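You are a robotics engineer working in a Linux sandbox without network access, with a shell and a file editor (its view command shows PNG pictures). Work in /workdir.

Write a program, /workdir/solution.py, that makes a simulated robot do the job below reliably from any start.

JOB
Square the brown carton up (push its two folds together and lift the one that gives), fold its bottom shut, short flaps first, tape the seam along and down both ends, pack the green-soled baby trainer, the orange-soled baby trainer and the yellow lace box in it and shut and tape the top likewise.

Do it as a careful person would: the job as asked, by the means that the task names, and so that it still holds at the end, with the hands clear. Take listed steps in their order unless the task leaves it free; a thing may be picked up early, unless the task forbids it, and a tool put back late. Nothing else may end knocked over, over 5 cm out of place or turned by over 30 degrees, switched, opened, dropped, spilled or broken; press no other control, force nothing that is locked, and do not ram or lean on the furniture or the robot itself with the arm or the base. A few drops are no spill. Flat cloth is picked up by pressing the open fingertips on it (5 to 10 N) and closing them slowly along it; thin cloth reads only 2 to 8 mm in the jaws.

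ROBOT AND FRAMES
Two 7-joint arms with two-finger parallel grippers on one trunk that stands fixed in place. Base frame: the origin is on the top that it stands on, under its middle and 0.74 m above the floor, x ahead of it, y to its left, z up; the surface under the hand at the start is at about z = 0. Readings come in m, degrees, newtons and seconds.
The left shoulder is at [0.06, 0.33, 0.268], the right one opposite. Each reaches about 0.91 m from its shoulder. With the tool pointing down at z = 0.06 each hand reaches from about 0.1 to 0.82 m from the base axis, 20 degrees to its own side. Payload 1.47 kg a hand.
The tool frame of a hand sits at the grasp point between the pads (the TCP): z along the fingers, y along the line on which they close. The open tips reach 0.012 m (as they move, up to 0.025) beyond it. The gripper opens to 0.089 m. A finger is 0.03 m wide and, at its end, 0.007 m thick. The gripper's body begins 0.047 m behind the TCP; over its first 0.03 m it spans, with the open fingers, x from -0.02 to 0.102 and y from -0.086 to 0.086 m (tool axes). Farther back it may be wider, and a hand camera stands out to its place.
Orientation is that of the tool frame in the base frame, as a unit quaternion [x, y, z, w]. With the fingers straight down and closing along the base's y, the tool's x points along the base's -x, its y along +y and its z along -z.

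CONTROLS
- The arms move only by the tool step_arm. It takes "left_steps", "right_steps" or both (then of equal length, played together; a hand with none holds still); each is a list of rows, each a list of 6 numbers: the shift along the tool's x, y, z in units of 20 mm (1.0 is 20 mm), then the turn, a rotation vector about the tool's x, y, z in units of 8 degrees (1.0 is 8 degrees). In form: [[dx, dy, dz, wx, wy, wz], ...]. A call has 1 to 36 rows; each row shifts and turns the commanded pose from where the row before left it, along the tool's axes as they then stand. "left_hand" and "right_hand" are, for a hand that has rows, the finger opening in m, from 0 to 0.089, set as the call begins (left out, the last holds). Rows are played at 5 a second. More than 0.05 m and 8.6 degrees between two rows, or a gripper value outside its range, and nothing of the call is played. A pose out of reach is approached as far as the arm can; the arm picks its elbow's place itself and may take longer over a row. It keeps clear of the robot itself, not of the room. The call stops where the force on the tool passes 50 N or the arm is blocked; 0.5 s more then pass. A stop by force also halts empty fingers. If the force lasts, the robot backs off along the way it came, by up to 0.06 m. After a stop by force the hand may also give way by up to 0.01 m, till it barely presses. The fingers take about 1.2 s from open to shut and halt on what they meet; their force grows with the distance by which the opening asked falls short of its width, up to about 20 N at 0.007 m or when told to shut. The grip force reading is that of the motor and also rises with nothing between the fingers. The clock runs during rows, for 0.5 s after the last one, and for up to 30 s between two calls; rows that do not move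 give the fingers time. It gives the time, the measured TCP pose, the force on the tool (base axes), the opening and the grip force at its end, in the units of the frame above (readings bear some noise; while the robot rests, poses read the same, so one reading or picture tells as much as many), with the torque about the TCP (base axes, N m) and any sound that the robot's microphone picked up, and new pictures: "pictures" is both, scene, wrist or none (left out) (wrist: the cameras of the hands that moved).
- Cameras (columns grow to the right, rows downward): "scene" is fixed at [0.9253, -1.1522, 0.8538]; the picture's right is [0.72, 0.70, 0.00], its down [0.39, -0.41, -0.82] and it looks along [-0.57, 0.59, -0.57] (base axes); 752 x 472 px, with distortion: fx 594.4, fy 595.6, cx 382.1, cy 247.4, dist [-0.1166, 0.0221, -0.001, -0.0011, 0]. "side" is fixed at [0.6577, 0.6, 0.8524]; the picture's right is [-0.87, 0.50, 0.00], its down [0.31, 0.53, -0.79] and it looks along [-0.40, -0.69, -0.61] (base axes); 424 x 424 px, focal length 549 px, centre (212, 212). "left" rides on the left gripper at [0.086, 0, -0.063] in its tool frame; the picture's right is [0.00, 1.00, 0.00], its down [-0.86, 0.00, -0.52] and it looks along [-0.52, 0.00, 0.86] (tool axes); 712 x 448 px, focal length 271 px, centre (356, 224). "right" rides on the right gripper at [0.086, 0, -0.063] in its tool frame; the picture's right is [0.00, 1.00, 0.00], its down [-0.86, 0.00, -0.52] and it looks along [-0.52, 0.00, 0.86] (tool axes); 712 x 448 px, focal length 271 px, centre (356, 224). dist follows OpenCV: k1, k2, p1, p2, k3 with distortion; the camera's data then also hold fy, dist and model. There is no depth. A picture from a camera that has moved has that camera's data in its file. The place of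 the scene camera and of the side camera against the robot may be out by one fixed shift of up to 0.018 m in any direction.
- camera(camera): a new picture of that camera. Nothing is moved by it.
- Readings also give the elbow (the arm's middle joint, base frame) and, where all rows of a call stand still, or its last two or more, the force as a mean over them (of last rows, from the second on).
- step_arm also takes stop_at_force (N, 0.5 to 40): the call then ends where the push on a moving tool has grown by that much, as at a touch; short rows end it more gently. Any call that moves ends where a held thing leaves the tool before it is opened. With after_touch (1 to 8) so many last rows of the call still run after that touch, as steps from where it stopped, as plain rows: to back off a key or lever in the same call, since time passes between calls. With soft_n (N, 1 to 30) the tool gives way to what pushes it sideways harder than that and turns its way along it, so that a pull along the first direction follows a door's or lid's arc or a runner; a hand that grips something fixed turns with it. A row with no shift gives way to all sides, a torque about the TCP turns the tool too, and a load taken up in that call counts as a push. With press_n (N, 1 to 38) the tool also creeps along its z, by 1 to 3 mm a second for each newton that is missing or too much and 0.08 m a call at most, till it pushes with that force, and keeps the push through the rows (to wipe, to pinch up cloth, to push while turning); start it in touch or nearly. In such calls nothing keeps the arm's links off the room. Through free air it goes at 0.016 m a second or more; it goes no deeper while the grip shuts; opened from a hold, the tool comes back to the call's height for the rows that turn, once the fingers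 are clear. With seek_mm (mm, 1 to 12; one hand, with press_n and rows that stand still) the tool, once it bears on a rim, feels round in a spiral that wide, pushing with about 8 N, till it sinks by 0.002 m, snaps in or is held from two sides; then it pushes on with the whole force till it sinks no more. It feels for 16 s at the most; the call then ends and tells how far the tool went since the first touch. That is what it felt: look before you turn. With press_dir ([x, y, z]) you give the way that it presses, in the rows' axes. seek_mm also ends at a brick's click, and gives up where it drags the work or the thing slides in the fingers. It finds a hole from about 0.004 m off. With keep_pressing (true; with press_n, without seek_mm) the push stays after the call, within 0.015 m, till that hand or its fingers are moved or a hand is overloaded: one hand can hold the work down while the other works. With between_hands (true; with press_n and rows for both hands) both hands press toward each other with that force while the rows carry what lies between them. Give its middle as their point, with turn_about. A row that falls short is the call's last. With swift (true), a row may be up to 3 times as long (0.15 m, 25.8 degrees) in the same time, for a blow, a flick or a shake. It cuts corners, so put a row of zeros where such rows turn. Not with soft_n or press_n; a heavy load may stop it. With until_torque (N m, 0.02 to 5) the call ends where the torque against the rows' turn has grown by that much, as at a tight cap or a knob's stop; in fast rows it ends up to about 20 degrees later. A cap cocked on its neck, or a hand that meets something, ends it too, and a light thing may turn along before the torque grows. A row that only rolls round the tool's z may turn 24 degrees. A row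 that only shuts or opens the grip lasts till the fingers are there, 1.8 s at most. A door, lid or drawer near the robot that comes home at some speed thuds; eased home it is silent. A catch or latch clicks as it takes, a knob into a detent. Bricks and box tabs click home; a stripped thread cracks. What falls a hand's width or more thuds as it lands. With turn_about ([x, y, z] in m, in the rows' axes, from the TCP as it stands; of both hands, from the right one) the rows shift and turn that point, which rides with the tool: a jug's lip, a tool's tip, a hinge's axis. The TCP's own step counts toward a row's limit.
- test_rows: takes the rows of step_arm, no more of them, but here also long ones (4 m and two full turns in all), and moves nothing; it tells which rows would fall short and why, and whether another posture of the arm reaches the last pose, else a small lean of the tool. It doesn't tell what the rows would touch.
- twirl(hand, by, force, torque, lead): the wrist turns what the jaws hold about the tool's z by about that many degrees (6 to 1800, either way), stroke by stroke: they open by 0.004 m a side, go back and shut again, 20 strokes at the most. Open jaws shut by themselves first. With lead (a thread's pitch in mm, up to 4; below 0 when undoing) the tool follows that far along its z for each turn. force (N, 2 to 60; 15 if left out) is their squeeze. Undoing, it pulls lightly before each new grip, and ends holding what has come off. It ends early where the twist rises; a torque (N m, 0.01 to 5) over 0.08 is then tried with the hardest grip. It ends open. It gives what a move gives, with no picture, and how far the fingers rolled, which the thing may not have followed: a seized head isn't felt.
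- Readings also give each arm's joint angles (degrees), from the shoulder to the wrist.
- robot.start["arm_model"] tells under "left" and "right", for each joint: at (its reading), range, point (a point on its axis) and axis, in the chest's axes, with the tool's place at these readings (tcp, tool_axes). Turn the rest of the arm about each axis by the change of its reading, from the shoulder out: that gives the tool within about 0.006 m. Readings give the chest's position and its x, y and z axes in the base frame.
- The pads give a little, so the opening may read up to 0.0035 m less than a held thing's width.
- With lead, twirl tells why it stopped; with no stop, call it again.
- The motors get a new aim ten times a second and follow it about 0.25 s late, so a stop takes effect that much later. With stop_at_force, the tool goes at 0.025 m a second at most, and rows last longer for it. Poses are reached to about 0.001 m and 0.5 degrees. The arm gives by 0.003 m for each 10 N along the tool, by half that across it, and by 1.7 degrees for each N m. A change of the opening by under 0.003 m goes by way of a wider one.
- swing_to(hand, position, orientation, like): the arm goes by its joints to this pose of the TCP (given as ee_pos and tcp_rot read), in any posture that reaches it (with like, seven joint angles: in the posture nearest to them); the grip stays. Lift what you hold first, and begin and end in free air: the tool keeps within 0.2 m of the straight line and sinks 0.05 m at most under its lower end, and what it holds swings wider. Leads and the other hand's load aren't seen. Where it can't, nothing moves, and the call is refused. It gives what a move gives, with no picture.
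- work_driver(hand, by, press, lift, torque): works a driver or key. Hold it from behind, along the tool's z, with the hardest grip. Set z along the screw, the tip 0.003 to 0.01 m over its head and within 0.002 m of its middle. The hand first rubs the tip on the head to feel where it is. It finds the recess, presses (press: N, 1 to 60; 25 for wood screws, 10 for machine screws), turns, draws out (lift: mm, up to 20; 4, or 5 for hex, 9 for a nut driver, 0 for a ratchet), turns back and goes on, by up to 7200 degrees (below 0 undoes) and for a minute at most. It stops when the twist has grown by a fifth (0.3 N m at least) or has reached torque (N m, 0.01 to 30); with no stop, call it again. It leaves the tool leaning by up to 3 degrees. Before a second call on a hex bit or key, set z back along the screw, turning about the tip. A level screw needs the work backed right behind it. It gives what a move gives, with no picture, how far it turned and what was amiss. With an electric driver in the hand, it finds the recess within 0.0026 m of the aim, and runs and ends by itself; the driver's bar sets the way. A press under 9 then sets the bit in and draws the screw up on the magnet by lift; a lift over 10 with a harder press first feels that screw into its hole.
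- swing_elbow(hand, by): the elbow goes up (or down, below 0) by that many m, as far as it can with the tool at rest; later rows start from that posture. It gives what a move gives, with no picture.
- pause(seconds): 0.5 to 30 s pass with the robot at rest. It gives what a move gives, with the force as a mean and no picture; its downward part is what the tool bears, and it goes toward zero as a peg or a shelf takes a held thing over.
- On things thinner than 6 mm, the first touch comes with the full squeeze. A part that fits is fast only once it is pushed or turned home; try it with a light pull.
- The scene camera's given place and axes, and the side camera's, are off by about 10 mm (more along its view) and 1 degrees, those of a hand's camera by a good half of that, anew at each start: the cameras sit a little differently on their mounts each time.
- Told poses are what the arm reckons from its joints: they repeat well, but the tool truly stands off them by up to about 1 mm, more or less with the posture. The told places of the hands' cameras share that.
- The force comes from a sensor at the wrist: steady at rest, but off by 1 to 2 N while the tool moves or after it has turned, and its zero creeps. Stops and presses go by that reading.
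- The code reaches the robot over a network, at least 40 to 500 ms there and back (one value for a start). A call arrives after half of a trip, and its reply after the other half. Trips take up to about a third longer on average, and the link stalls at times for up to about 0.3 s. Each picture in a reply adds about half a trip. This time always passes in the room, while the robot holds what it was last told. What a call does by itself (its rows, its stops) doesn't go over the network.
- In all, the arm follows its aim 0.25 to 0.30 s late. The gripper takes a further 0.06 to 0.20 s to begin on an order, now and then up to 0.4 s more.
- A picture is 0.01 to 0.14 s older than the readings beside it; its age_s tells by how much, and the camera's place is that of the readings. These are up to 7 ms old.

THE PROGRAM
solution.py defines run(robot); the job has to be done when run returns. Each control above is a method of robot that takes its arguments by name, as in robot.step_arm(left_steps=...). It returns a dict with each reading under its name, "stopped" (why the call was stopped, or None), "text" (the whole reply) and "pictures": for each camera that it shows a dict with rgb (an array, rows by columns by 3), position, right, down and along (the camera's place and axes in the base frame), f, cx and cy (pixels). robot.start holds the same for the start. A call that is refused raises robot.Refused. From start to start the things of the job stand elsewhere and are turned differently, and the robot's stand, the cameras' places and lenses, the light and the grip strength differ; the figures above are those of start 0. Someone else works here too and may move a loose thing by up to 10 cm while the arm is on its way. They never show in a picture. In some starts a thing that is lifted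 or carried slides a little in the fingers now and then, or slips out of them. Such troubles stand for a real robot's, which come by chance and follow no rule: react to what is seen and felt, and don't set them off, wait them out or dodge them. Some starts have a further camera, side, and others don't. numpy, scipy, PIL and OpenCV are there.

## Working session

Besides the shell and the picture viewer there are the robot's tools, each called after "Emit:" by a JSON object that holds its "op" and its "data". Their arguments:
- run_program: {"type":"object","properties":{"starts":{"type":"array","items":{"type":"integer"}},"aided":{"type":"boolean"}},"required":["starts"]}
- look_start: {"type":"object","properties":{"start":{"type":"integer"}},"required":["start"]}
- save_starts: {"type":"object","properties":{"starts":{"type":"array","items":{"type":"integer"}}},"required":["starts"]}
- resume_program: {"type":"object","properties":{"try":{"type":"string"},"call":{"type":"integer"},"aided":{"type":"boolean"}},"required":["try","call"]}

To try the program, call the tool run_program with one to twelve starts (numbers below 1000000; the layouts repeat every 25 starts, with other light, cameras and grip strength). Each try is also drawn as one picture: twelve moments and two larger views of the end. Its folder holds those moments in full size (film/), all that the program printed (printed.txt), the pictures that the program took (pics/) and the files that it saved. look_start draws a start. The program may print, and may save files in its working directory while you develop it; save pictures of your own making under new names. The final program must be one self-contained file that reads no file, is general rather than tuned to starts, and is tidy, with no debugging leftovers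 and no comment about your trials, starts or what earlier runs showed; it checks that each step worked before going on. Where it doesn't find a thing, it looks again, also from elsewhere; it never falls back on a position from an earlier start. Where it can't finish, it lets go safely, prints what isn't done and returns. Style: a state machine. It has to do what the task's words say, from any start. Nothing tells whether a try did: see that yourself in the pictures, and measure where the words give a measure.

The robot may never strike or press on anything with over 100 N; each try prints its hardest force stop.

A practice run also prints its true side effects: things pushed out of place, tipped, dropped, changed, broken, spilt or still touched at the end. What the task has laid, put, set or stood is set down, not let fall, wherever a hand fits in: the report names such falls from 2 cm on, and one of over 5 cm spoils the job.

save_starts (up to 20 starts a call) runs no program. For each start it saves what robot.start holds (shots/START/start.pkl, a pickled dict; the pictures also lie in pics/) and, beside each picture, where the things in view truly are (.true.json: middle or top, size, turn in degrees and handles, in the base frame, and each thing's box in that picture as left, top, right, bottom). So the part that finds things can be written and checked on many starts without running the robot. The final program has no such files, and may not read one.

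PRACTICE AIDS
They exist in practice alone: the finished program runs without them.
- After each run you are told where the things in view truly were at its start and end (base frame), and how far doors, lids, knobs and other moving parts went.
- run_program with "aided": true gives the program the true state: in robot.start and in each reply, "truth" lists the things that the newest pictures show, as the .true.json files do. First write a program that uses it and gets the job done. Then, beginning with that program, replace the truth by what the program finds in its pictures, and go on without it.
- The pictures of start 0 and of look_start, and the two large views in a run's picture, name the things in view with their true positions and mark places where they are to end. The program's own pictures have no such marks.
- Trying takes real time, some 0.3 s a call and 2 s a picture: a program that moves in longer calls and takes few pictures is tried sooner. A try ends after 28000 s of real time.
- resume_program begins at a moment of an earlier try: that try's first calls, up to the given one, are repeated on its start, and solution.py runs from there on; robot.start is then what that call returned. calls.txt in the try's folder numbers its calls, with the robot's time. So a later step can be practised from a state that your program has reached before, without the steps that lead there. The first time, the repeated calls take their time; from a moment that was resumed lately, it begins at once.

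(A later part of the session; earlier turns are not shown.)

```bash
cd /workdir && cat src/d2_eyes.py
```

```text
# ---------------------------------------------------------------- looking

HAND_CAMERA = shift(0.086, 0, -0.063) @ turn(Y, -31.16) @ turn(Z, 90)
POLE_BALLS = np.array(chain(0, 0.018, (0, 0, 0.03), (0, 0, 0.7)))[:, 1:]
TABLE, MAP_CELL = ((-0.1, 0.55), (-0.8, 0.45)), 0.01
ALL_YAWS = np.arange(0, 360, 6)
OVER_OPEN_TOP = shift(0, 0.01, 0.23) @ down(-90) @ turn(Y, 10)

# Viewpoints: where the camera is, what it looks at, and the heading of the picture's top.
SURVEY = {LEFT: [((0.40, 0.25, 0.46), (0.22, 0.22, 0), 0), ((0.26, 0.04, 0.46), (0.24, 0.1, 0), -80),
                 ((0.17, 0.08, 0.48), (0.3, 0.05, 0), -160), ((0.36, 0.05, 0.50), (0.15, -0.05, 0), 0)],
          RIGHT: [((0.40, -0.25, 0.46), (0.22, -0.22, 0), 0), ((0.26, -0.04, 0.46), (0.24, -0.1, 0), 80),
                  ((0.17, -0.12, 0.48), (0.33, -0.15, 0), 160), ((0.3, -0.62, 0.46), (0.18, -0.58, 0), -40)]}
WIDER_SURVEY = {LEFT: [((0.42, 0.36, 0.42), (0.3, 0.34, 0), 0), ((0.14, 0.09, 0.42), (0.04, 0.18, 0), -50)],
                RIGHT: [((0.42, -0.45, 0.42), (0.32, -0.45, 0), 0), ((0.03, -0.66, 0.46), (0.02, -0.55, 0), -90),
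                        ((0.42, -0.7, 0.44), (0.34, -0.68, 0), -30), ((0.14, -0.09, 0.42), (0.04, -0.18, 0), 50),
                        ((0.2, -0.12, 0.44), (-0.06, -0.2, 0), 25)]}


def viewing(eye, target, heading):
    """The pose of the tool for a viewpoint."""
    along = np.subtract(target, eye) / norm(np.subtract(target, eye))
    right = np.cross(along, (cos(heading), sin(heading), 0))
    T = shift(eye)
    T[:3, :3] = np.column_stack([right / norm(right), np.cross(along, right / norm(right)), along])
    return T @ inv(HAND_CAMERA)


def around(T, distance, angle):
    """The area and the yaws of the poses near T."""
    return T[:2, 3:] + [-distance, distance], yaw_of(T) + np.arange(-angle, angle + 1, 6)


class Eyes:
    """Finds things with the hands' cameras, and keeps their places and the rig's obstacles up to date."""

    def __init__(self, rig):
        self.rig = rig
        self.mounts, self.greys = dict.fromkeys(HANDS, BASE), dict.fromkeys(HANDS, PLAIN_GREY)
        self.places, self.tumbles = {}, {}
        self.stance, self.flaps = FLAT, None
        self.bare_map = False

    def view(self, hand):
        rig = self.rig
        picture = rig.robot.camera(camera=hand)['pictures'][hand]
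        arms = [rig.arms[arm].balls(rig.joints(arm), finger_balls(rig.width(arm))) for arm in HANDS]
        balls = np.vstack([POLE_BALLS, *(np.c_[centres[0], radii] for centres, radii in arms)])
        return View(hand, picture, balls, self.mounts[hand], self.greys[hand])

    def tour(self, viewpoints):
        rig, views = self.rig, []
        for hand in HANDS:
            rig.rest(OTHER[hand])
            for viewpoint in viewpoints[hand]:
                rig.ready({hand: [viewing(*viewpoint)]})
                views.append(self.view(hand))
        return views

    def survey(self, names):
        """Looks the table over and learns from the pictures how the cameras see; returns the things not found."""
        rig = self.rig
        if not self.places:
            rig.obstacles[LEAFLET] = [Block(BASE, unseen, (-1, 1), (0, 0.28)) for unseen in ((0.15, 1), (-1, -0.15))]
        views = [self.view(hand) for hand in HANDS]
        for viewpoints in (SURVEY, WIDER_SURVEY):
            views += self.tour(viewpoints)
            pairs = match_features(views)
            self.mounts = calibrate(pairs)
            self.greys = {hand: table_grey([view for view in views if view.hand == hand]) for hand in HANDS}
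            for view in views:
                view.adjust(self.mounts[view.hand], self.greys[view.hand])
            names = [name for name in names if not self.find_anywhere(name, views)]
            leaflet = find_leaflet(pairs, self.mounts)
            if leaflet is not None:
                self.note(LEAFLET, leaflet)
            if LEAFLET in self.places and not names:
                break
        if LEAFLET not in self.places:
            rig.obstacles[LEAFLET] = rig.obstacles[LEAFLET][-1:]
        self.map_table(views)
        return names

    def map_table(self, views):
        """Marks where table has been seen with nothing on it but things of the job."""
        cells = np.stack(np.meshgrid(*(np.arange(*span, MAP_CELL) for span in TABLE), 0, indexing='ij'), -1)[:, :, 0]
        self.bare_map |= np.nan_to_num(share_of(views, 'grey', cells)) > 0.25
        for name in (*GOODS, GUN, CARTON):
            for block in self.rig.obstacles.get(name, ()):
                self.bare_map |= block.distance(cells) < (0.035 if name == GUN else 0.012)

    def bare(self, points):
        cells = (points[:, :2] - np.array(TABLE)[:, 0]) / MAP_CELL
        return map_coordinates(self.bare_map, cells.T, order=0).all()

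    def attitude(self, name):
        return tumbled(name, self.tumbles[name]) if name in self.tumbles else BASE

    def note(self, name, place):
        self.places[name] = place
        if name == CARTON:
            self.rig.obstacles[name] = carton_blocks(place, self.stance)
        else:
            self.rig.obstacles[name] = blocks_of(name, place @ self.attitude(name))

    def expect(self, stance, flaps=None, place=None):
        """Takes on what the hands have done to the carton; flaps are the angles of the short and the long ones."""
        self.stance, self.flaps = stance, flaps
        self.note(CARTON, self.places[CARTON] if place is None else place)

    def looks_of(self, name):
        if name == CARTON:
            return carton_looks(self.stance, self.flaps)
        return LOOKS[name, self.tumbles[name]] if name in self.tumbles else LOOKS[name]

    def find(self, name, views, area, yaws):
        """Notes where the views show a thing; returns how well it fits there, or 0 if they do not show it."""
        squared = name == CARTON and self.stance != FLAT
        for view in views:
            view.screens = [] if squared or self.stance == FLAT else self.rig.obstacles[CARTON]
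        fit, place, _ = locate(views, self.looks_of(name), area, yaws, [self.places[name]] if squared else [])
        if fit < (0.68 if name == CARTON and not squared else 0.45):
            return 0
        if name == CARTON and name not in self.places:
            place = facing_sheet(views, place)
        elif name == CARTON and gap(place, self.places[name])[1] > 90:
            place = place @ on_table(0, 0 if squared else -WIDTH, 180)
        self.note(name, place)
        return fit

    def find_anywhere(self, name, views):
        """As find, for a thing that may be anywhere on the table and may have fallen over."""
        self.tumbles.pop(name, None)
        fit = self.find(name, views, TABLE, ALL_YAWS)
        if fit < 0.75 and name in TUMBLES:
            fallen_fit, place, tumble = locate_fallen(views, name, TABLE, ALL_YAWS)
            if fallen_fit > max(fit, 0.45):
                fit, self.tumbles[name] = fallen_fit, tumble
                self.note(name, place)
        return fit

    def spot(self, name, hand):
        """Measures, from where the hand is, a thing that ought to be about where it was."""
        if not self.find(name, [self.view(hand)], *around(self.places[name], 0.03, 18)):
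            raise Trouble(f'the {name} is not where it was')
        return self.places[name]

    def lies_still(self, name, hand):
        """Whether a thing right under the hand lies where it was measured."""
        view, place, looks = self.view(hand), self.places[name], self.looks_of(name)
        core = footprint(name, place, -0.01)
        covered = view.read(view.edge_distance(next(iter(looks.parts()))), core)[view.sees(core)] < 0
        fit, fitted, _ = fit_outline([view], looks, place)
        drift = gap(fitted, place)[0]
        return covered.sum() >= (0.55 if drift < 0.01 else 0.8) * len(covered) and (drift < 0.023 or fit < 0.6)

    def in_hand(self, name, hand, hold):
        """How a thing is held now that it may have slid or turned between the pads; None if it is not seen."""
        pads, tool = turn(X, 90), self.rig.pose(hand)
        parts = placed(LOOKS[name].parts(), inv(hold @ pads))
        fit, place, _ = fit_outline([self.view(hand)], Looks([], lambda: parts), tool @ pads)
        return hold @ pads @ inv(place) @ tool if fit > 0.4 else None

    def inspect_carton(self):
        """Measures the carton from above both its ends; returns the views and how well it fits them."""
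        self.rig.ready(both(lambda hand: [edge_on(hand, (0.255, 0.115 * SIDE[hand] - 0.035, 0.35), 12)]))
        self.rig.grip(both(lambda hand: OPEN))
        views = [self.view(hand) for hand in HANDS]
        return views, self.find(CARTON, views, *around(self.places[CARTON], 0.13, 72 if self.stance == FLAT else 36))

    def carton(self):
        if not self.inspect_carton()[1]:
            raise Trouble('the carton is not where it was')
        return self.places[CARTON]

    def confirm(self, stance, flaps=None, place=None):
        """Checks that the carton is as the hands should have left it. If it is not, it is taken to be as before."""
        before = self.stance, self.flaps
        self.expect(stance, flaps, place)
        views, fit = self.inspect_carton()
        place = self.places[CARTON]
        if stance == before[0]:
            tips = [apply(raised(place, HEIGHT[stance]), FLAP_TIPS[k]) for k in range(4) if flaps[k % 2]]
            unchanged = any(np.nanmin(share_of(views, 'card', points), initial=1) > 0.9 for points in tips)
        else:
            unchanged = locate(views, carton_looks(*before), *around(place, 0.13, 36), [place])[0] > fit
        if unchanged:
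            self.expect(*before)
            raise Trouble('a flap still stands up' if stance == before[0] else f'the carton is still {before[0]}')

    def seam_taped(self):
        """Whether tape shows all along the seam and down both ends: it is redder than the card beside it, or gleams."""
        views, fit = self.inspect_carton()
        top = raised(self.places[CARTON], HEIGHT[self.stance])

        def colour(view, run, aside):
            """At a run from the middle, measured along the tape's way, and this far to both sides."""
            patch = np.array([-0.004, 0, 0.004])
            x, run, _ = corners((np.r_[patch - aside, patch + aside], patch + run, [0])).T
            points = apply(top, np.c_[x, np.clip(run, -END, END), np.minimum(END - np.abs(run), 0)])
            return np.median([view.read(channel, points) + 1 for channel in cv2.split(view.rgb)], axis=1)

        def shows_tape(view, run):
            red, green, blue = colour(view, run, 0.011) / colour(view, run, 0.04)
            return SIDE[view.hand] * run > -END and (red > 1.045 * green or blue > 1.12)

        runs = np.outer((1, -1), (0.01, 0.03, 0.05, 0.07, 0.09, END + 0.022, END + 0.037)).ravel()
        return fit and all(any(shows_tape(view, run) for view in views) for run in runs)

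    def in_carton(self, name, fallen=False):
        floor = self.places[CARTON]
        self.rig.ready_alone(LEFT, [floor @ OVER_OPEN_TOP])
        views = [self.view(LEFT)]
        keys = [(name, tumble) for tumble in TUMBLES[name]] if fallen else [name]
        return any(search(views, LOOKS[key].marks, *around(floor, 0.07, 180)) for key in keys)
```

```bash
cd /workdir && sed -n 1,480p src/e_job.py
```

```text
# ---------------------------------------------------------------- poses of the hands

TURNING_SPOT, SQUARING_SPOT, STANDING_SPOT = on_table(0.285, -0.075), on_table(0.232, 0.0), on_table(0.272, -0.035)
GUN_SPOT, RELAY_SPOT = on_table(0.19, -0.57, 15), on_table(0.29, -0.38, -90)
BENCH_DEPTH = 0.365
BENCH = Block(BASE, (0.1, BENCH_DEPTH), (-0.28, 0.125), (0, 1))
SQUARING_STRIP = Block(BASE, (0.2, 0.26), (-0.32, 0.18), (0, 1))
GRASP_HEIGHT = {GREEN: 0.044, ORANGE: 0.044, LACES: 0.028}
GUN_HOLD = shift(GUN_GRIP) @ down(0) @ turn(Y, 60)
TAPE_TAIL = 0.056


def both(way_of):
    return {hand: way_of(hand) for hand in HANDS}


def edge_on(hand, point, tilt, roll=0.0):
    """The hand, leaning out to its own side, with the narrow side of its fingertips at the point."""
    side = SIDE[hand]
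    return shift(point) @ turn(Y, roll) @ turn(X, -side * tilt) @ down(90 * side) @ shift(0.015, 0, -0.023)


def on_long_flap(hand, hinges, angle, radius=0.055, away=0.0, y=-0.005):
    """The shut fingers on the outside of a long flap: the left hand's is the far one."""
    off, side = CARD + away, SIDE[hand]
    x = WIDTH / 2 - radius * sin(angle) + off * cos(angle) + 0.007
    return hinges @ edge_on(hand, (side * x, side * y, 0.014 + radius * cos(angle) + off * sin(angle)), 27, side * 10)


def sheet_way(sheet):
    """The places through which the flat carton goes to the squaring spot. It is turned round clear of the mast."""
    strokes = int(np.ceil(abs(yaw_of(sheet)) / 65))
    yaws = np.linspace(yaw_of(sheet), 0, strokes + 1) if strokes > 1 else ()
    stops = [TURNING_SPOT @ turn(Z, yaw) @ shift(0, WIDTH / 2, 0) for yaw in yaws]
    return [sheet, *(T for T in stops if gap(T, sheet)[0] > 0.025), SQUARING_SPOT]


def shuffle(first, last):
    """The way of fingertips that slide a thing. They only turn it while it moves, so a short way gets circles added."""
    length, angle = gap(first, last)
    circles = max(0, int(np.ceil((angle - length / 0.004) / 16)))
    shares = np.linspace(0, 1, 12 * max(circles, 1) + 1)
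    return [shift(0.015 * (1 - cos(phase)), 0.015 * sin(phase), 0) @ blend(first, last, share)
            for share, phase in zip(shares, 360 * circles * shares)]


def gun_lift(back, aside):
    """Poses of the gun, in the frame in which it lay, as it is raised on its nose, which is drawn back and aside."""
    nose = shift(GUN_NOSE)
    angles = np.arange(0, 91, 5)
    way = [shift(-back * share, aside * share ** 2, z) @ nose @ turn(Y, angle) @ inv(nose) for angle, share, z
           in zip(angles, np.minimum(angles / 45, 1), np.interp(angles, [0, 5, 45, 70, 90], [0, 0.002, 0, 0, 0.008]))]
    return way + [raised(way[-1], 0.08)]


def grasps_of(name, along=None, pitches=(0, 15, -15, 30, -30, 45), headings=(0, 180), leans=(0,)):
    """Poses of the tool in a thing's frame that hold it across its width, the plainest first; by default firm ones."""
    along = along or [0 if name == LACES else -0.012]
    return [shift(x, 0, GRASP_HEIGHT[name] + 0.02 * abs(sin(lean))) @ turn(X, lean) @ down(heading) @ turn(Y, pitch)
            for lean in leans for pitch in pitches for x in along for heading in headings]


def grasps_at(point, lean=0):
    """As grasps_of, for any point. The hand leans farther toward the thing's back than toward its front."""
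    return [shift(point) @ turn(X, lean) @ shift(0, 0, 0.012 * abs(sin(pitch))) @ turn(Y, pitch) @ down(heading)
            for pitch in (0, -20, 20, -40) for heading in (0, 180)]


def approach(T):
    """The way down to T. Into the bay between the arms' bases it leads from the front."""
    above, (x, y) = raised(T, 0.1), T[:2, 3]
    entry = [shift(0.22 - x, np.clip(y, -0.14, 0.14) - y, 0.02) @ above] if x < 0.15 and abs(y) < 0.3 else []
    return [*entry, above, T]


def openness(T):
    """How far a place is from the nearer arm's axis."""
    return min(norm((T - foot.frame)[:2, 3]) for foot in ARM_FEET)


def balls_of(name, pose):
    if name == GUN:
        return np.c_[apply(pose, GUN_BALLS[:, :3]), GUN_BALLS[:, 3]]
    along, across, up = EXTENT[name]
    radius = max(across[1], up[1] / 2)
    centres = [(x, 0, up[1] / 2) for x in np.linspace(along[0] + radius, along[1] - radius, 4)]
    return np.c_[apply(pose, centres), np.full(4, radius)]


class Berth:
    """Where one of the goods goes in the carton, how it has to be held for that, and the yaw at which it waits.

    Between the flaps the hand only fits near the middle, with its camera along the seam. So it leans
    to set a thing down toward one side, and then shoves it on to the wall. shove tells from which x
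    to which the fingertips then go, how far the hand leans there, and how wide the fingers spread.
    """

    def __init__(self, name, yaw, x, y, lean, along, pitches, shove=None):
        self.name, self.yaw, self.x, self.y, self.lean, self.shove = name, yaw, x, y, lean, shove
        self.holds = grasps_of(name, [along], pitches, [0], [0])
        if name == LACES:
            self.holds += [turn(Z, 180) @ hold for hold in self.holds]

    def tool(self, carton, hold):
        level = turn(Z, -90 * np.sign(hold[0, 0])) @ hold
        height = 2 * CARD + level[2, 3] * cos(self.lean) + EXTENT[self.name][1][1] * sin(abs(self.lean))
        return carton @ shift(self.x, self.y + level[1, 3], height) @ turn(Y, -self.lean) @ shift(-level[:3, 3]) @ level

    def shoving(self, carton):
        first, last, lean, _ = self.shove
        stops = (first, 0.21, 0), (first, 0.09, 0), (first, 0.013, 0), (last, 0.013, lean), (last, 0.21, lean)
        return [carton @ shift(x, 0.047, z) @ turn(Y, -tilt) @ down(-90) @ turn(Y, -5) @ shift(0, 0, -tip_length(0))
                for x, z, tilt in stops]


BERTHS = {LACES: Berth(LACES, 0, 0.019, 0.06, 20, 0.018, (-8, 0, -18), shove=(-0.009, 0.027, 14, 0)),
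          ORANGE: Berth(ORANGE, 0, -0.019, 0.03, -20, -0.006, (-5, 3, -18), shove=(0.013, 0.006, 0, 0.04)),
          GREEN: Berth(GREEN, 180, 0.003, -0.028, 4, -0.02, (20, 14, 26))}


class Seam:
    """The poses of both hands for taping. The gun is drawn from the carton's left end to its right.

    slip is how far the roller is, in the gun's frame, from where a true hold would have it.
    """

    ASIDE = shift(0.131, -0.036, 0.205) @ down(-97) @ turn(Y, 20)

    def __init__(self, carton, top, slip):
        self.carton, self.top, self.slip = carton, top, slip
        out, over = END + ROLLER_RADIUS, ROLLER_RADIUS
        self.crossing = [self.roller(-0.12, 0.085, 20), self.roller(0.125, 0.085, 10)]
        self.coming = [self.roller(out + 0.02, 0.075, 12), self.roller(out + 0.03, -0.04, 6)]
        self.first_end = [self.roller(out, z, 5) for z in np.linspace(-TAPE_TAIL, -0.012, 4)]
        self.first_edge = self.roller(out + 0.008, over + 0.01, 8)
        self.along = [self.roller(y, over, np.interp(y, [-0.11, 0.06], [25, 3])) for y in np.linspace(0.104, -0.104, 9)]
        self.last_edge = [self.roller(-0.104, over + 0.018, lean) for lean in range(32, 73, 8)]
        self.last_edge.append(self.roller(-out - 0.01, over + 0.01, 72))
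        self.last_end = [self.roller(-out, z, 72) for z in np.linspace(-0.013, -TAPE_TAIL, 4)]
        self.cut = self.roller(-out - 0.11, 0.01 - TAPE_TAIL, 65)
        self.holding, self.steadying = self.holder(-0.056, -42, 28), self.holder(-0.025, -35, 15)
        self.over_flaps = [raised(self.ASIDE, max(top - 0.11, 0)), raised(self.holder(-0.068, -50, 35), 0.083)]

    def roller(self, y, z, lean):
        """The gun leans along the seam, and at the left end also a little away from the left arm."""
        upright = turn(Y, np.interp(y, [-0.05, 0.06], [0, 3])) @ turn(X, lean) @ turn(Y, 90)
        return self.carton @ shift(0, y, self.top + z) @ upright @ shift(-self.slip - GUN_ROLLER) @ GUN_HOLD

    def holder(self, y, heading, pitch):
        point = apply(self.carton, (0, y, self.top))
        return shift(point) @ down(heading) @ turn(Y, pitch) @ shift(0.009, 0, -tip_length(OPEN))

    def rehearsal(self):
        """The ways of both hands through all of the taping."""
        first_stroke = [self.coming[1], self.first_end[0], self.first_end[-1], self.first_edge, self.along[1]]
        stages = [(raised(self.ASIDE, 0.09), self.crossing[:1]),
                  (self.ASIDE, self.crossing),
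                  (self.over_flaps[0], self.crossing[1:]),
                  (self.over_flaps[1], self.crossing[1:] + self.coming),
                  (self.holding, first_stroke),
                  (raised(self.holding, 0.04), self.along[1:2]),
                  (self.ASIDE, [self.along[1], self.along[-1], self.last_edge[-1]]),
                  (self.steadying, [self.last_edge[-1], self.last_end[-1], self.cut])]
        return {LEFT: [left for left, rights in stages for _ in rights],
                RIGHT: [T for _, rights in stages for T in rights]}


# ---------------------------------------------------------------- the job

TRIES, VISITS = 7, 20
RECOVERY = {'back_off': 'free_hands', 'free_hands': 'weigh_up', 'weigh_up': 'give_up', 'survey': 'back_off',
            'put_upright': 'back_off', 'give_up': 'done'}
RESUME = {'place_sheet': 'clear_bench', 'square_up': 'clear_bench', 'fold_last_flap': 'pin_short_flaps',
          'tuck_in': 'pack', 'tape_last_end': 'put_gun_down',
          **dict.fromkeys(('hold_flaps', 'tape_first_end', 'tape_seam', 'check_seam'), 'take_gun')}


class Job:
    """Each state is a method that returns the name of the next state.

    A state that meets trouble leads to back_off, unless RECOVERY says otherwise. Once the hands
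    are free and the table has been surveyed anew, the work goes on where RESUME says.
    """

    def __init__(self, robot):
        self.rig = Rig(robot)
        self.eyes = Eyes(self.rig)
        self.state, self.resume_at = 'survey', 'clear_bench'
        self.home = {}
        self.laid_out, self.packed, self.taped = [], [], []
        self.held, self.slip, self.aside = None, np.zeros(3), 0.0
        self.visits, self.failures = collections.Counter(), collections.Counter()

    def run(self):
        while self.state != 'done':
            state = self.state
            self.visits[state] += 1
            try:
                self.state = self.step() if self.visits[state] <= VISITS else 'give_up'
            except (Trouble, ValueError, self.rig.robot.Refused) as trouble:
                print(f'{state}: {trouble}')
                self.failures[state] += 1
                if state not in RECOVERY:
                    self.resume_at = RESUME.get(state, state)
                self.state = RECOVERY.get(state, 'back_off')
            if state not in RECOVERY and (self.state not in RECOVERY or self.failures[state] % 3 == 0):
                self.rig.dead_ends.clear()

    def step(self):
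        return getattr(self, self.state)()

    # at the start, and after trouble

    def back_off(self):
        rig = self.rig
        ways = {hand: [shift(0, -0.1 * T[1, 2], 0.13) @ T]
                for hand, T in rig.aim.items() if T[2, 3] < 0.3 or len(rig.load[hand])}
        if ways:
            rig.move(ways, step=0.005, stop_at_force=25)
        return 'free_hands'

    def free_hands(self):
        if self.held and self.still_held():
            name, hand, hold = self.held
            if hold is GUN_HOLD:
                self.lay_gun_down()
            else:
                spots = [self.eyes.places[name], *self.spots_near(name, self.eyes.places[name])]
                self.lay_down(spots[self.rig.choose([approach(spot @ hold) for spot in spots], (), [hand])[2] or 0])
        return 'weigh_up'

    def weigh_up(self):
        return 'give_up' if self.held or max(self.failures.values()) > TRIES else 'survey'

    def survey(self):
        """Looks for everything. What was being packed may have dropped into the carton."""
        eyes = self.eyes
        packing = self.resume_at == 'pack' and self.unpacked()[0]
        if packing and eyes.in_carton(packing):
            return 'tuck_in'
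        missing = eyes.survey([CARTON, GUN, *self.unpacked()])
        if missing == [packing] and eyes.in_carton(packing, fallen=True):
            return 'tuck_in'
        if missing:
            raise Trouble(f'the {missing[0]} is nowhere to be seen')
        return 'put_upright' if eyes.tumbles else self.resume_at

    def put_upright(self):
        """Picks a fallen thing up, and sets it down rolled so far that it settles on its next side."""
        rig, (name, tumble) = self.rig, min(self.eyes.tumbles.items())
        rolled = turn(X, tumble.righting) @ shift(0, 0, -tumble.height)
        balls = balls_of(name, rolled @ tumbled(name, tumble))
        rolled = raised(rolled, np.max(balls[:, 3] - balls[:, 2]))
        place = self.eyes.places[name]
        spots = self.spots_near(GUN, GUN_SPOT) * (name == GUN) + self.spots_near(name, place)

        def way_to(spot, hold):
            T = spot @ rolled @ hold
            away = shift(-T[:3, 2] * (0.075, 0.075, 0.04)) @ T
            return [raised(place @ hold, 0.1), raised(T, 0.1), T, away, raised(away, 0.12)]

        move = self.easiest_carry(name, grasps_at(tumble.grip, wrap(tumble.roll, 90)), spots, way_to)
        if not move:
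            self.shove_clear(name)
            return 'survey'
        hand, hold, spot = move
        lifted, *way = way_to(spot, hold)
        self.pick(name, hand, hold, [lifted, *way])
        rig.ready_alone(hand, way)
        rig.move({hand: way[:2]}, step=0.005, stop_at_force=4)
        self.let_go(rig.width(hand) + 0.016)
        self.eyes.note(name, spot)
        rig.follow({hand: way[2:]}, step=0.006)
        return 'survey'

    def give_up(self):
        rig = self.rig
        if self.held:
            hand = self.held[1]
            rig.move({hand: [raised(rig.aim[hand], -rig.aim[hand][2, 3])]}, step=0.005, stop_at_force=3)
            self.let_go(OPEN)
            self.back_off()
        steps = {'square the carton up': self.eyes.stance != FLAT,
                 'shut and tape its bottom': INVERTED in self.taped,
                 **{'pack the ' + name: name in self.packed for name in GOODS},
                 'shut and tape its top': UPRIGHT in self.taped}
        print('Not done:', ', '.join(step for step, done in steps.items() if not done) or 'tidy up')
        return 'done'

    # making room, and moving things about

    def bench(self):
        """The room that the work with the carton and the gun needs."""
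        room = [BENCH, Block(GUN_SPOT, *np.add(EXTENT[GUN], (-0.025, 0.025)))]
        if self.eyes.stance == FLAT:
            sheets = fill_in({CARTON: sheet_way(self.eyes.places[CARTON])}, 0.03, 10)[CARTON]
            room += [SQUARING_STRIP, *(Block(T, *SHEET) for T in sheets)]
        return room

    def clear_bench(self):
        """Lays the goods in a row beside the bench, the outermost first and the lace box last."""
        places = self.eyes.places
        waiting = [name for name in GOODS
                   if name not in self.laid_out or nearest(self.bench(), footprint(name, places[name])) < 0]
        if not waiting:
            return 'lay_gun_ready'
        self.set_aside(max(waiting, key=lambda name: (name != LACES, places[name][1, 3])))
        return 'clear_bench'

    def others(self, name):
        return ARM_FEET + [block for other, group in self.rig.obstacles.items() if other not in (name, 'table')
                           for block in group]

    def opening(self, name):
        return 0.079 if name in self.eyes.tumbles else 0.066

    def easiest_carry(self, name, holds, spots, way_to=lambda spot, hold: approach(spot @ hold)):
        """Which hand takes a thing by which hold to which of the spots, the earlier the better; None if none does."""
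        limit, best = TOO_AWKWARD, None
        for taking_cost, hand, hold in self.takings(name, holds):
            if taking_cost + FAIR < limit:
                cost, _, index = self.rig.choose([way_to(spot, hold) for spot in spots], [name], [hand], FAIR)
                if taking_cost + cost < limit:
                    limit, best = taking_cost + cost, (hand, hold, spots[index])
        return best

    def easiest_hold(self, name, place, holds, hands=HANDS):
        """Which hand takes a thing most easily by which of the holds: (cost, hand, hold)."""
        def fits(hold):
            fingers = apply(place @ hold, finger_balls(self.opening(name))[:, :3])
            knuckles, thing = fingers[3::4], balls_of(name, inv(hold) @ self.eyes.attitude(name))
            return (nearest(self.others(name), fingers) > 0.002 and nearest(self.others(name), knuckles) > 0.011
                    and ball_gap(HAND_BALLS[None, :, :3], HAND_BALLS[:, 3], thing[None, :, :3], thing[:, 3]) > 0.005)

        holds = list(filter(fits, holds))
        cost, hand, index = self.rig.choose([approach(place @ hold) for hold in holds], [name], hands)
        return cost, hand, holds[index] if hand else None

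    def takings(self, name, holds):
        """The ways to take a thing where it lies, as (cost, hand, hold), the easiest first."""
        found = [self.easiest_hold(name, self.eyes.places[name], [hold], [hand]) for hand in HANDS for hold in holds]
        return sorted((taking for taking in found if taking[1]), key=lambda taking: taking[0])

    def packing_cost(self, name, place):
        """How awkward it will be to take a thing from a place once the carton stands."""
        self.rig.obstacles[UPRIGHT] = carton_blocks(STANDING_SPOT, UPRIGHT)
        cost = self.easiest_hold(name, place, BERTHS[name].holds, [LEFT])[0]
        del self.rig.obstacles[UPRIGHT]
        return cost

    def grasp(self, name, hand, hold, onward=()):
        """Closes the hand on a thing. If that is upright, the hand looks on its way down whether it has moved."""
        rig, eyes = self.rig, self.eyes
        place, upright = eyes.places[name], name not in eyes.tumbles
        way = approach(place @ hold)
        rig.grip({hand: self.opening(name)})
        rig.ready_alone(hand, [*way, *onward], [name])
        rig.follow({hand: way[:-1]})
        if upright and not near(eyes.spot(name, hand), place, 0.015, 12):
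            raise Trouble(f'the {name} is not where it was')
        for height in (0.042, 0):
            rig.follow({hand: [raised(eyes.places[name] @ hold, height)]}, step=0.005, stop_at_force=7)
            if upright and name in GOODS and not eyes.lies_still(name, hand):
                raise Trouble(f'the {name} is not where it was')
        self.take_hold(name, hand, hold)

    def pick(self, name, hand, hold, onward=()):
        self.grasp(name, hand, hold, onward)
        self.rig.follow({hand: approach(self.rig.aim[hand])[::-1]}, step=0.015)
        self.check_hold()

    def take_hold(self, name, hand, hold):
        rig, eyes = self.rig, self.eyes
        self.home.setdefault(name, eyes.places[name])
        rig.grip({hand: 0})
        self.held, rig.load[hand] = (name, hand, hold), balls_of(name, inv(hold) @ eyes.attitude(name))
        self.check_hold()
        del rig.obstacles[name]

    def let_go(self, opening):
        hand = self.held[1]
        self.held, self.rig.load[hand] = None, NO_BALLS
        self.rig.grip({hand: opening})

    def still_held(self):
        if self.rig.width(self.held[1]) < 0.015:
            self.let_go(OPEN)
        return bool(self.held)

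    def spots_near(self, name, place, yaws=range(0, 360, 30), shunning=()):
        """Free spots for a thing, the nearest to the place first."""
        offsets = sorted(itertools.product(np.arange(-0.2, 0.21, 0.05), repeat=2), key=norm)
        spots = (shift(*offset, 0) @ place @ turn(Z, yaw) for offset in offsets for yaw in yaws)
        return list(itertools.islice((spot for spot in spots if self.is_free(name, spot, 0.03, shunning)), 120))

    def check_hold(self):
        name = self.held[0]
        if not self.still_held():
            raise Trouble(f'the {name} is not in the hand')

    def is_free(self, name, spot, room, shunning=()):
        patch = footprint(name, spot)
        return (self.eyes.bare(footprint(name, spot, 0.016)) and nearest(self.others(name), patch) > room
                and all(nearest([block], patch) > 0.012 for block in shunning))

    def free_spots(self, name):
        """Places beside the bench with room all round, the best first, each with the cost of straying from the row."""
        bench, offered = self.bench(), []
        grid = itertools.product(np.arange(0.2, 0.5, 0.01), np.arange(0.1, 0.375, 0.01), range(-180, 180, 15))
        period = 180 if name == LACES else 360
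        for cost, x, y, yaw in sorted((((x - 0.315) / 0.05) ** 2 - y / 0.03 + (wrap(yaw, period) / 20) ** 2, x, y, yaw)
                                      for x, y, yaw in grid):
            spot = on_table(x, y, BERTHS[name].yaw + yaw)
            if self.is_free(name, spot, 0.026, bench) and not any(near(spot, T, 0.025, 10) for _, T in offered):
                offered.append((cost, spot))
                yield cost - offered[0][0], spot

    def easiest_move(self, name, takings):
        """Which hand best carries a thing by which hold to which spot in the row; None if every way is awkward."""
        limit, best = 5 * FAIR, None
        for spot_cost, spot in self.free_spots(name):
            if takings[0][0] + spot_cost + EASY > limit:
                break
            spot_cost += self.packing_cost(name, spot)
            for cost, hand, hold in takings:
                if cost + spot_cost < limit:
                    cost += spot_cost + self.easiest_hold(name, spot, [hold], [hand])[0]
                    if cost < limit:
                        limit, best = cost, (hand, hold, spot)
        return best

    def set_aside(self, name):
        """Carries one of the goods into the row, from where it is easy to pack; if that is full, just off the bench."""
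        place, bench = self.eyes.places[name], self.bench()
        takings = [taking for taking in self.takings(name, grasps_of(name)) if taking[0] < 2 * FAIR]
        move = takings and self.easiest_move(name, takings)
        if move:
            self.carry(name, move)
        elif not takings or openness(place) < 0.25:
            return self.draw_out(name)
        elif nearest(bench, footprint(name, place)) < 0:
            self.carry(name, self.easiest_carry(name, grasps_of(name), self.spots_near(name, place, shunning=bench)))
        self.laid_out.append(name)

    def carry(self, name, move):
        if not move:
            return self.shove_clear(name)
        hand, hold, spot = move
        self.pick(name, hand, hold)
        self.lay_down(spot)

    def shove_clear(self, name):
        """Slides a thing that no hand can close on to a freer spot."""
        x, y, z = apply(self.eyes.attitude(name), GUN_ROLL if name == GUN else np.mean(EXTENT[name], 1))
        holds = [shift(x, y, 2 * z) @ down(heading) @ turn(Y, pitch) @ shift(0, 0, -tip_length(0))
                 for pitch in (0, 30, -30) for heading in range(0, 360, 90)]
        spots = self.spots_near(name, self.eyes.places[name], [0])[:6]
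        if not spots:
            raise Trouble(f'there is no room for the {name}')
        self.slide(name, max(spots, key=lambda spot: nearest(self.others(name), footprint(name, spot))), holds, 0)

    def draw_out(self, name):
        """Drags a thing away from the nearest arm's base by one end. On the table a poor hold will do."""
        rig, place = self.rig, self.eyes.places[name]
        spots = [shift(length * cos(heading), length * sin(heading), 0) @ place
                 for length in (0.08, 0.15, 0.22) for heading in range(-90, 91, 15)]
        spots = [spot for spot in spots if openness(spot) > openness(place) + 0.04 and self.is_free(name, spot, 0.012)]
        holds = grasps_of(name, (0.035, -0.035), range(-45, 61, 15), leans=(0, 12, -12, 20, -20))
        limit, best = TOO_AWKWARD, None
        for cost, hand, hold in self.takings(name, holds):
            leaning = (hold[2, 1] / 0.2) ** 2
            if cost + leaning + EASY < limit:
                ways = [approach(place @ hold) + approach(spot @ hold)[::-1] for spot in spots]
                cost, found, index = rig.choose(ways, [name], [hand], FAIR)
                if found and cost + leaning < limit:
                    limit, best = cost + leaning, (hand, hold, spots[index])
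        if not best:
            return self.shove_clear(name)
```

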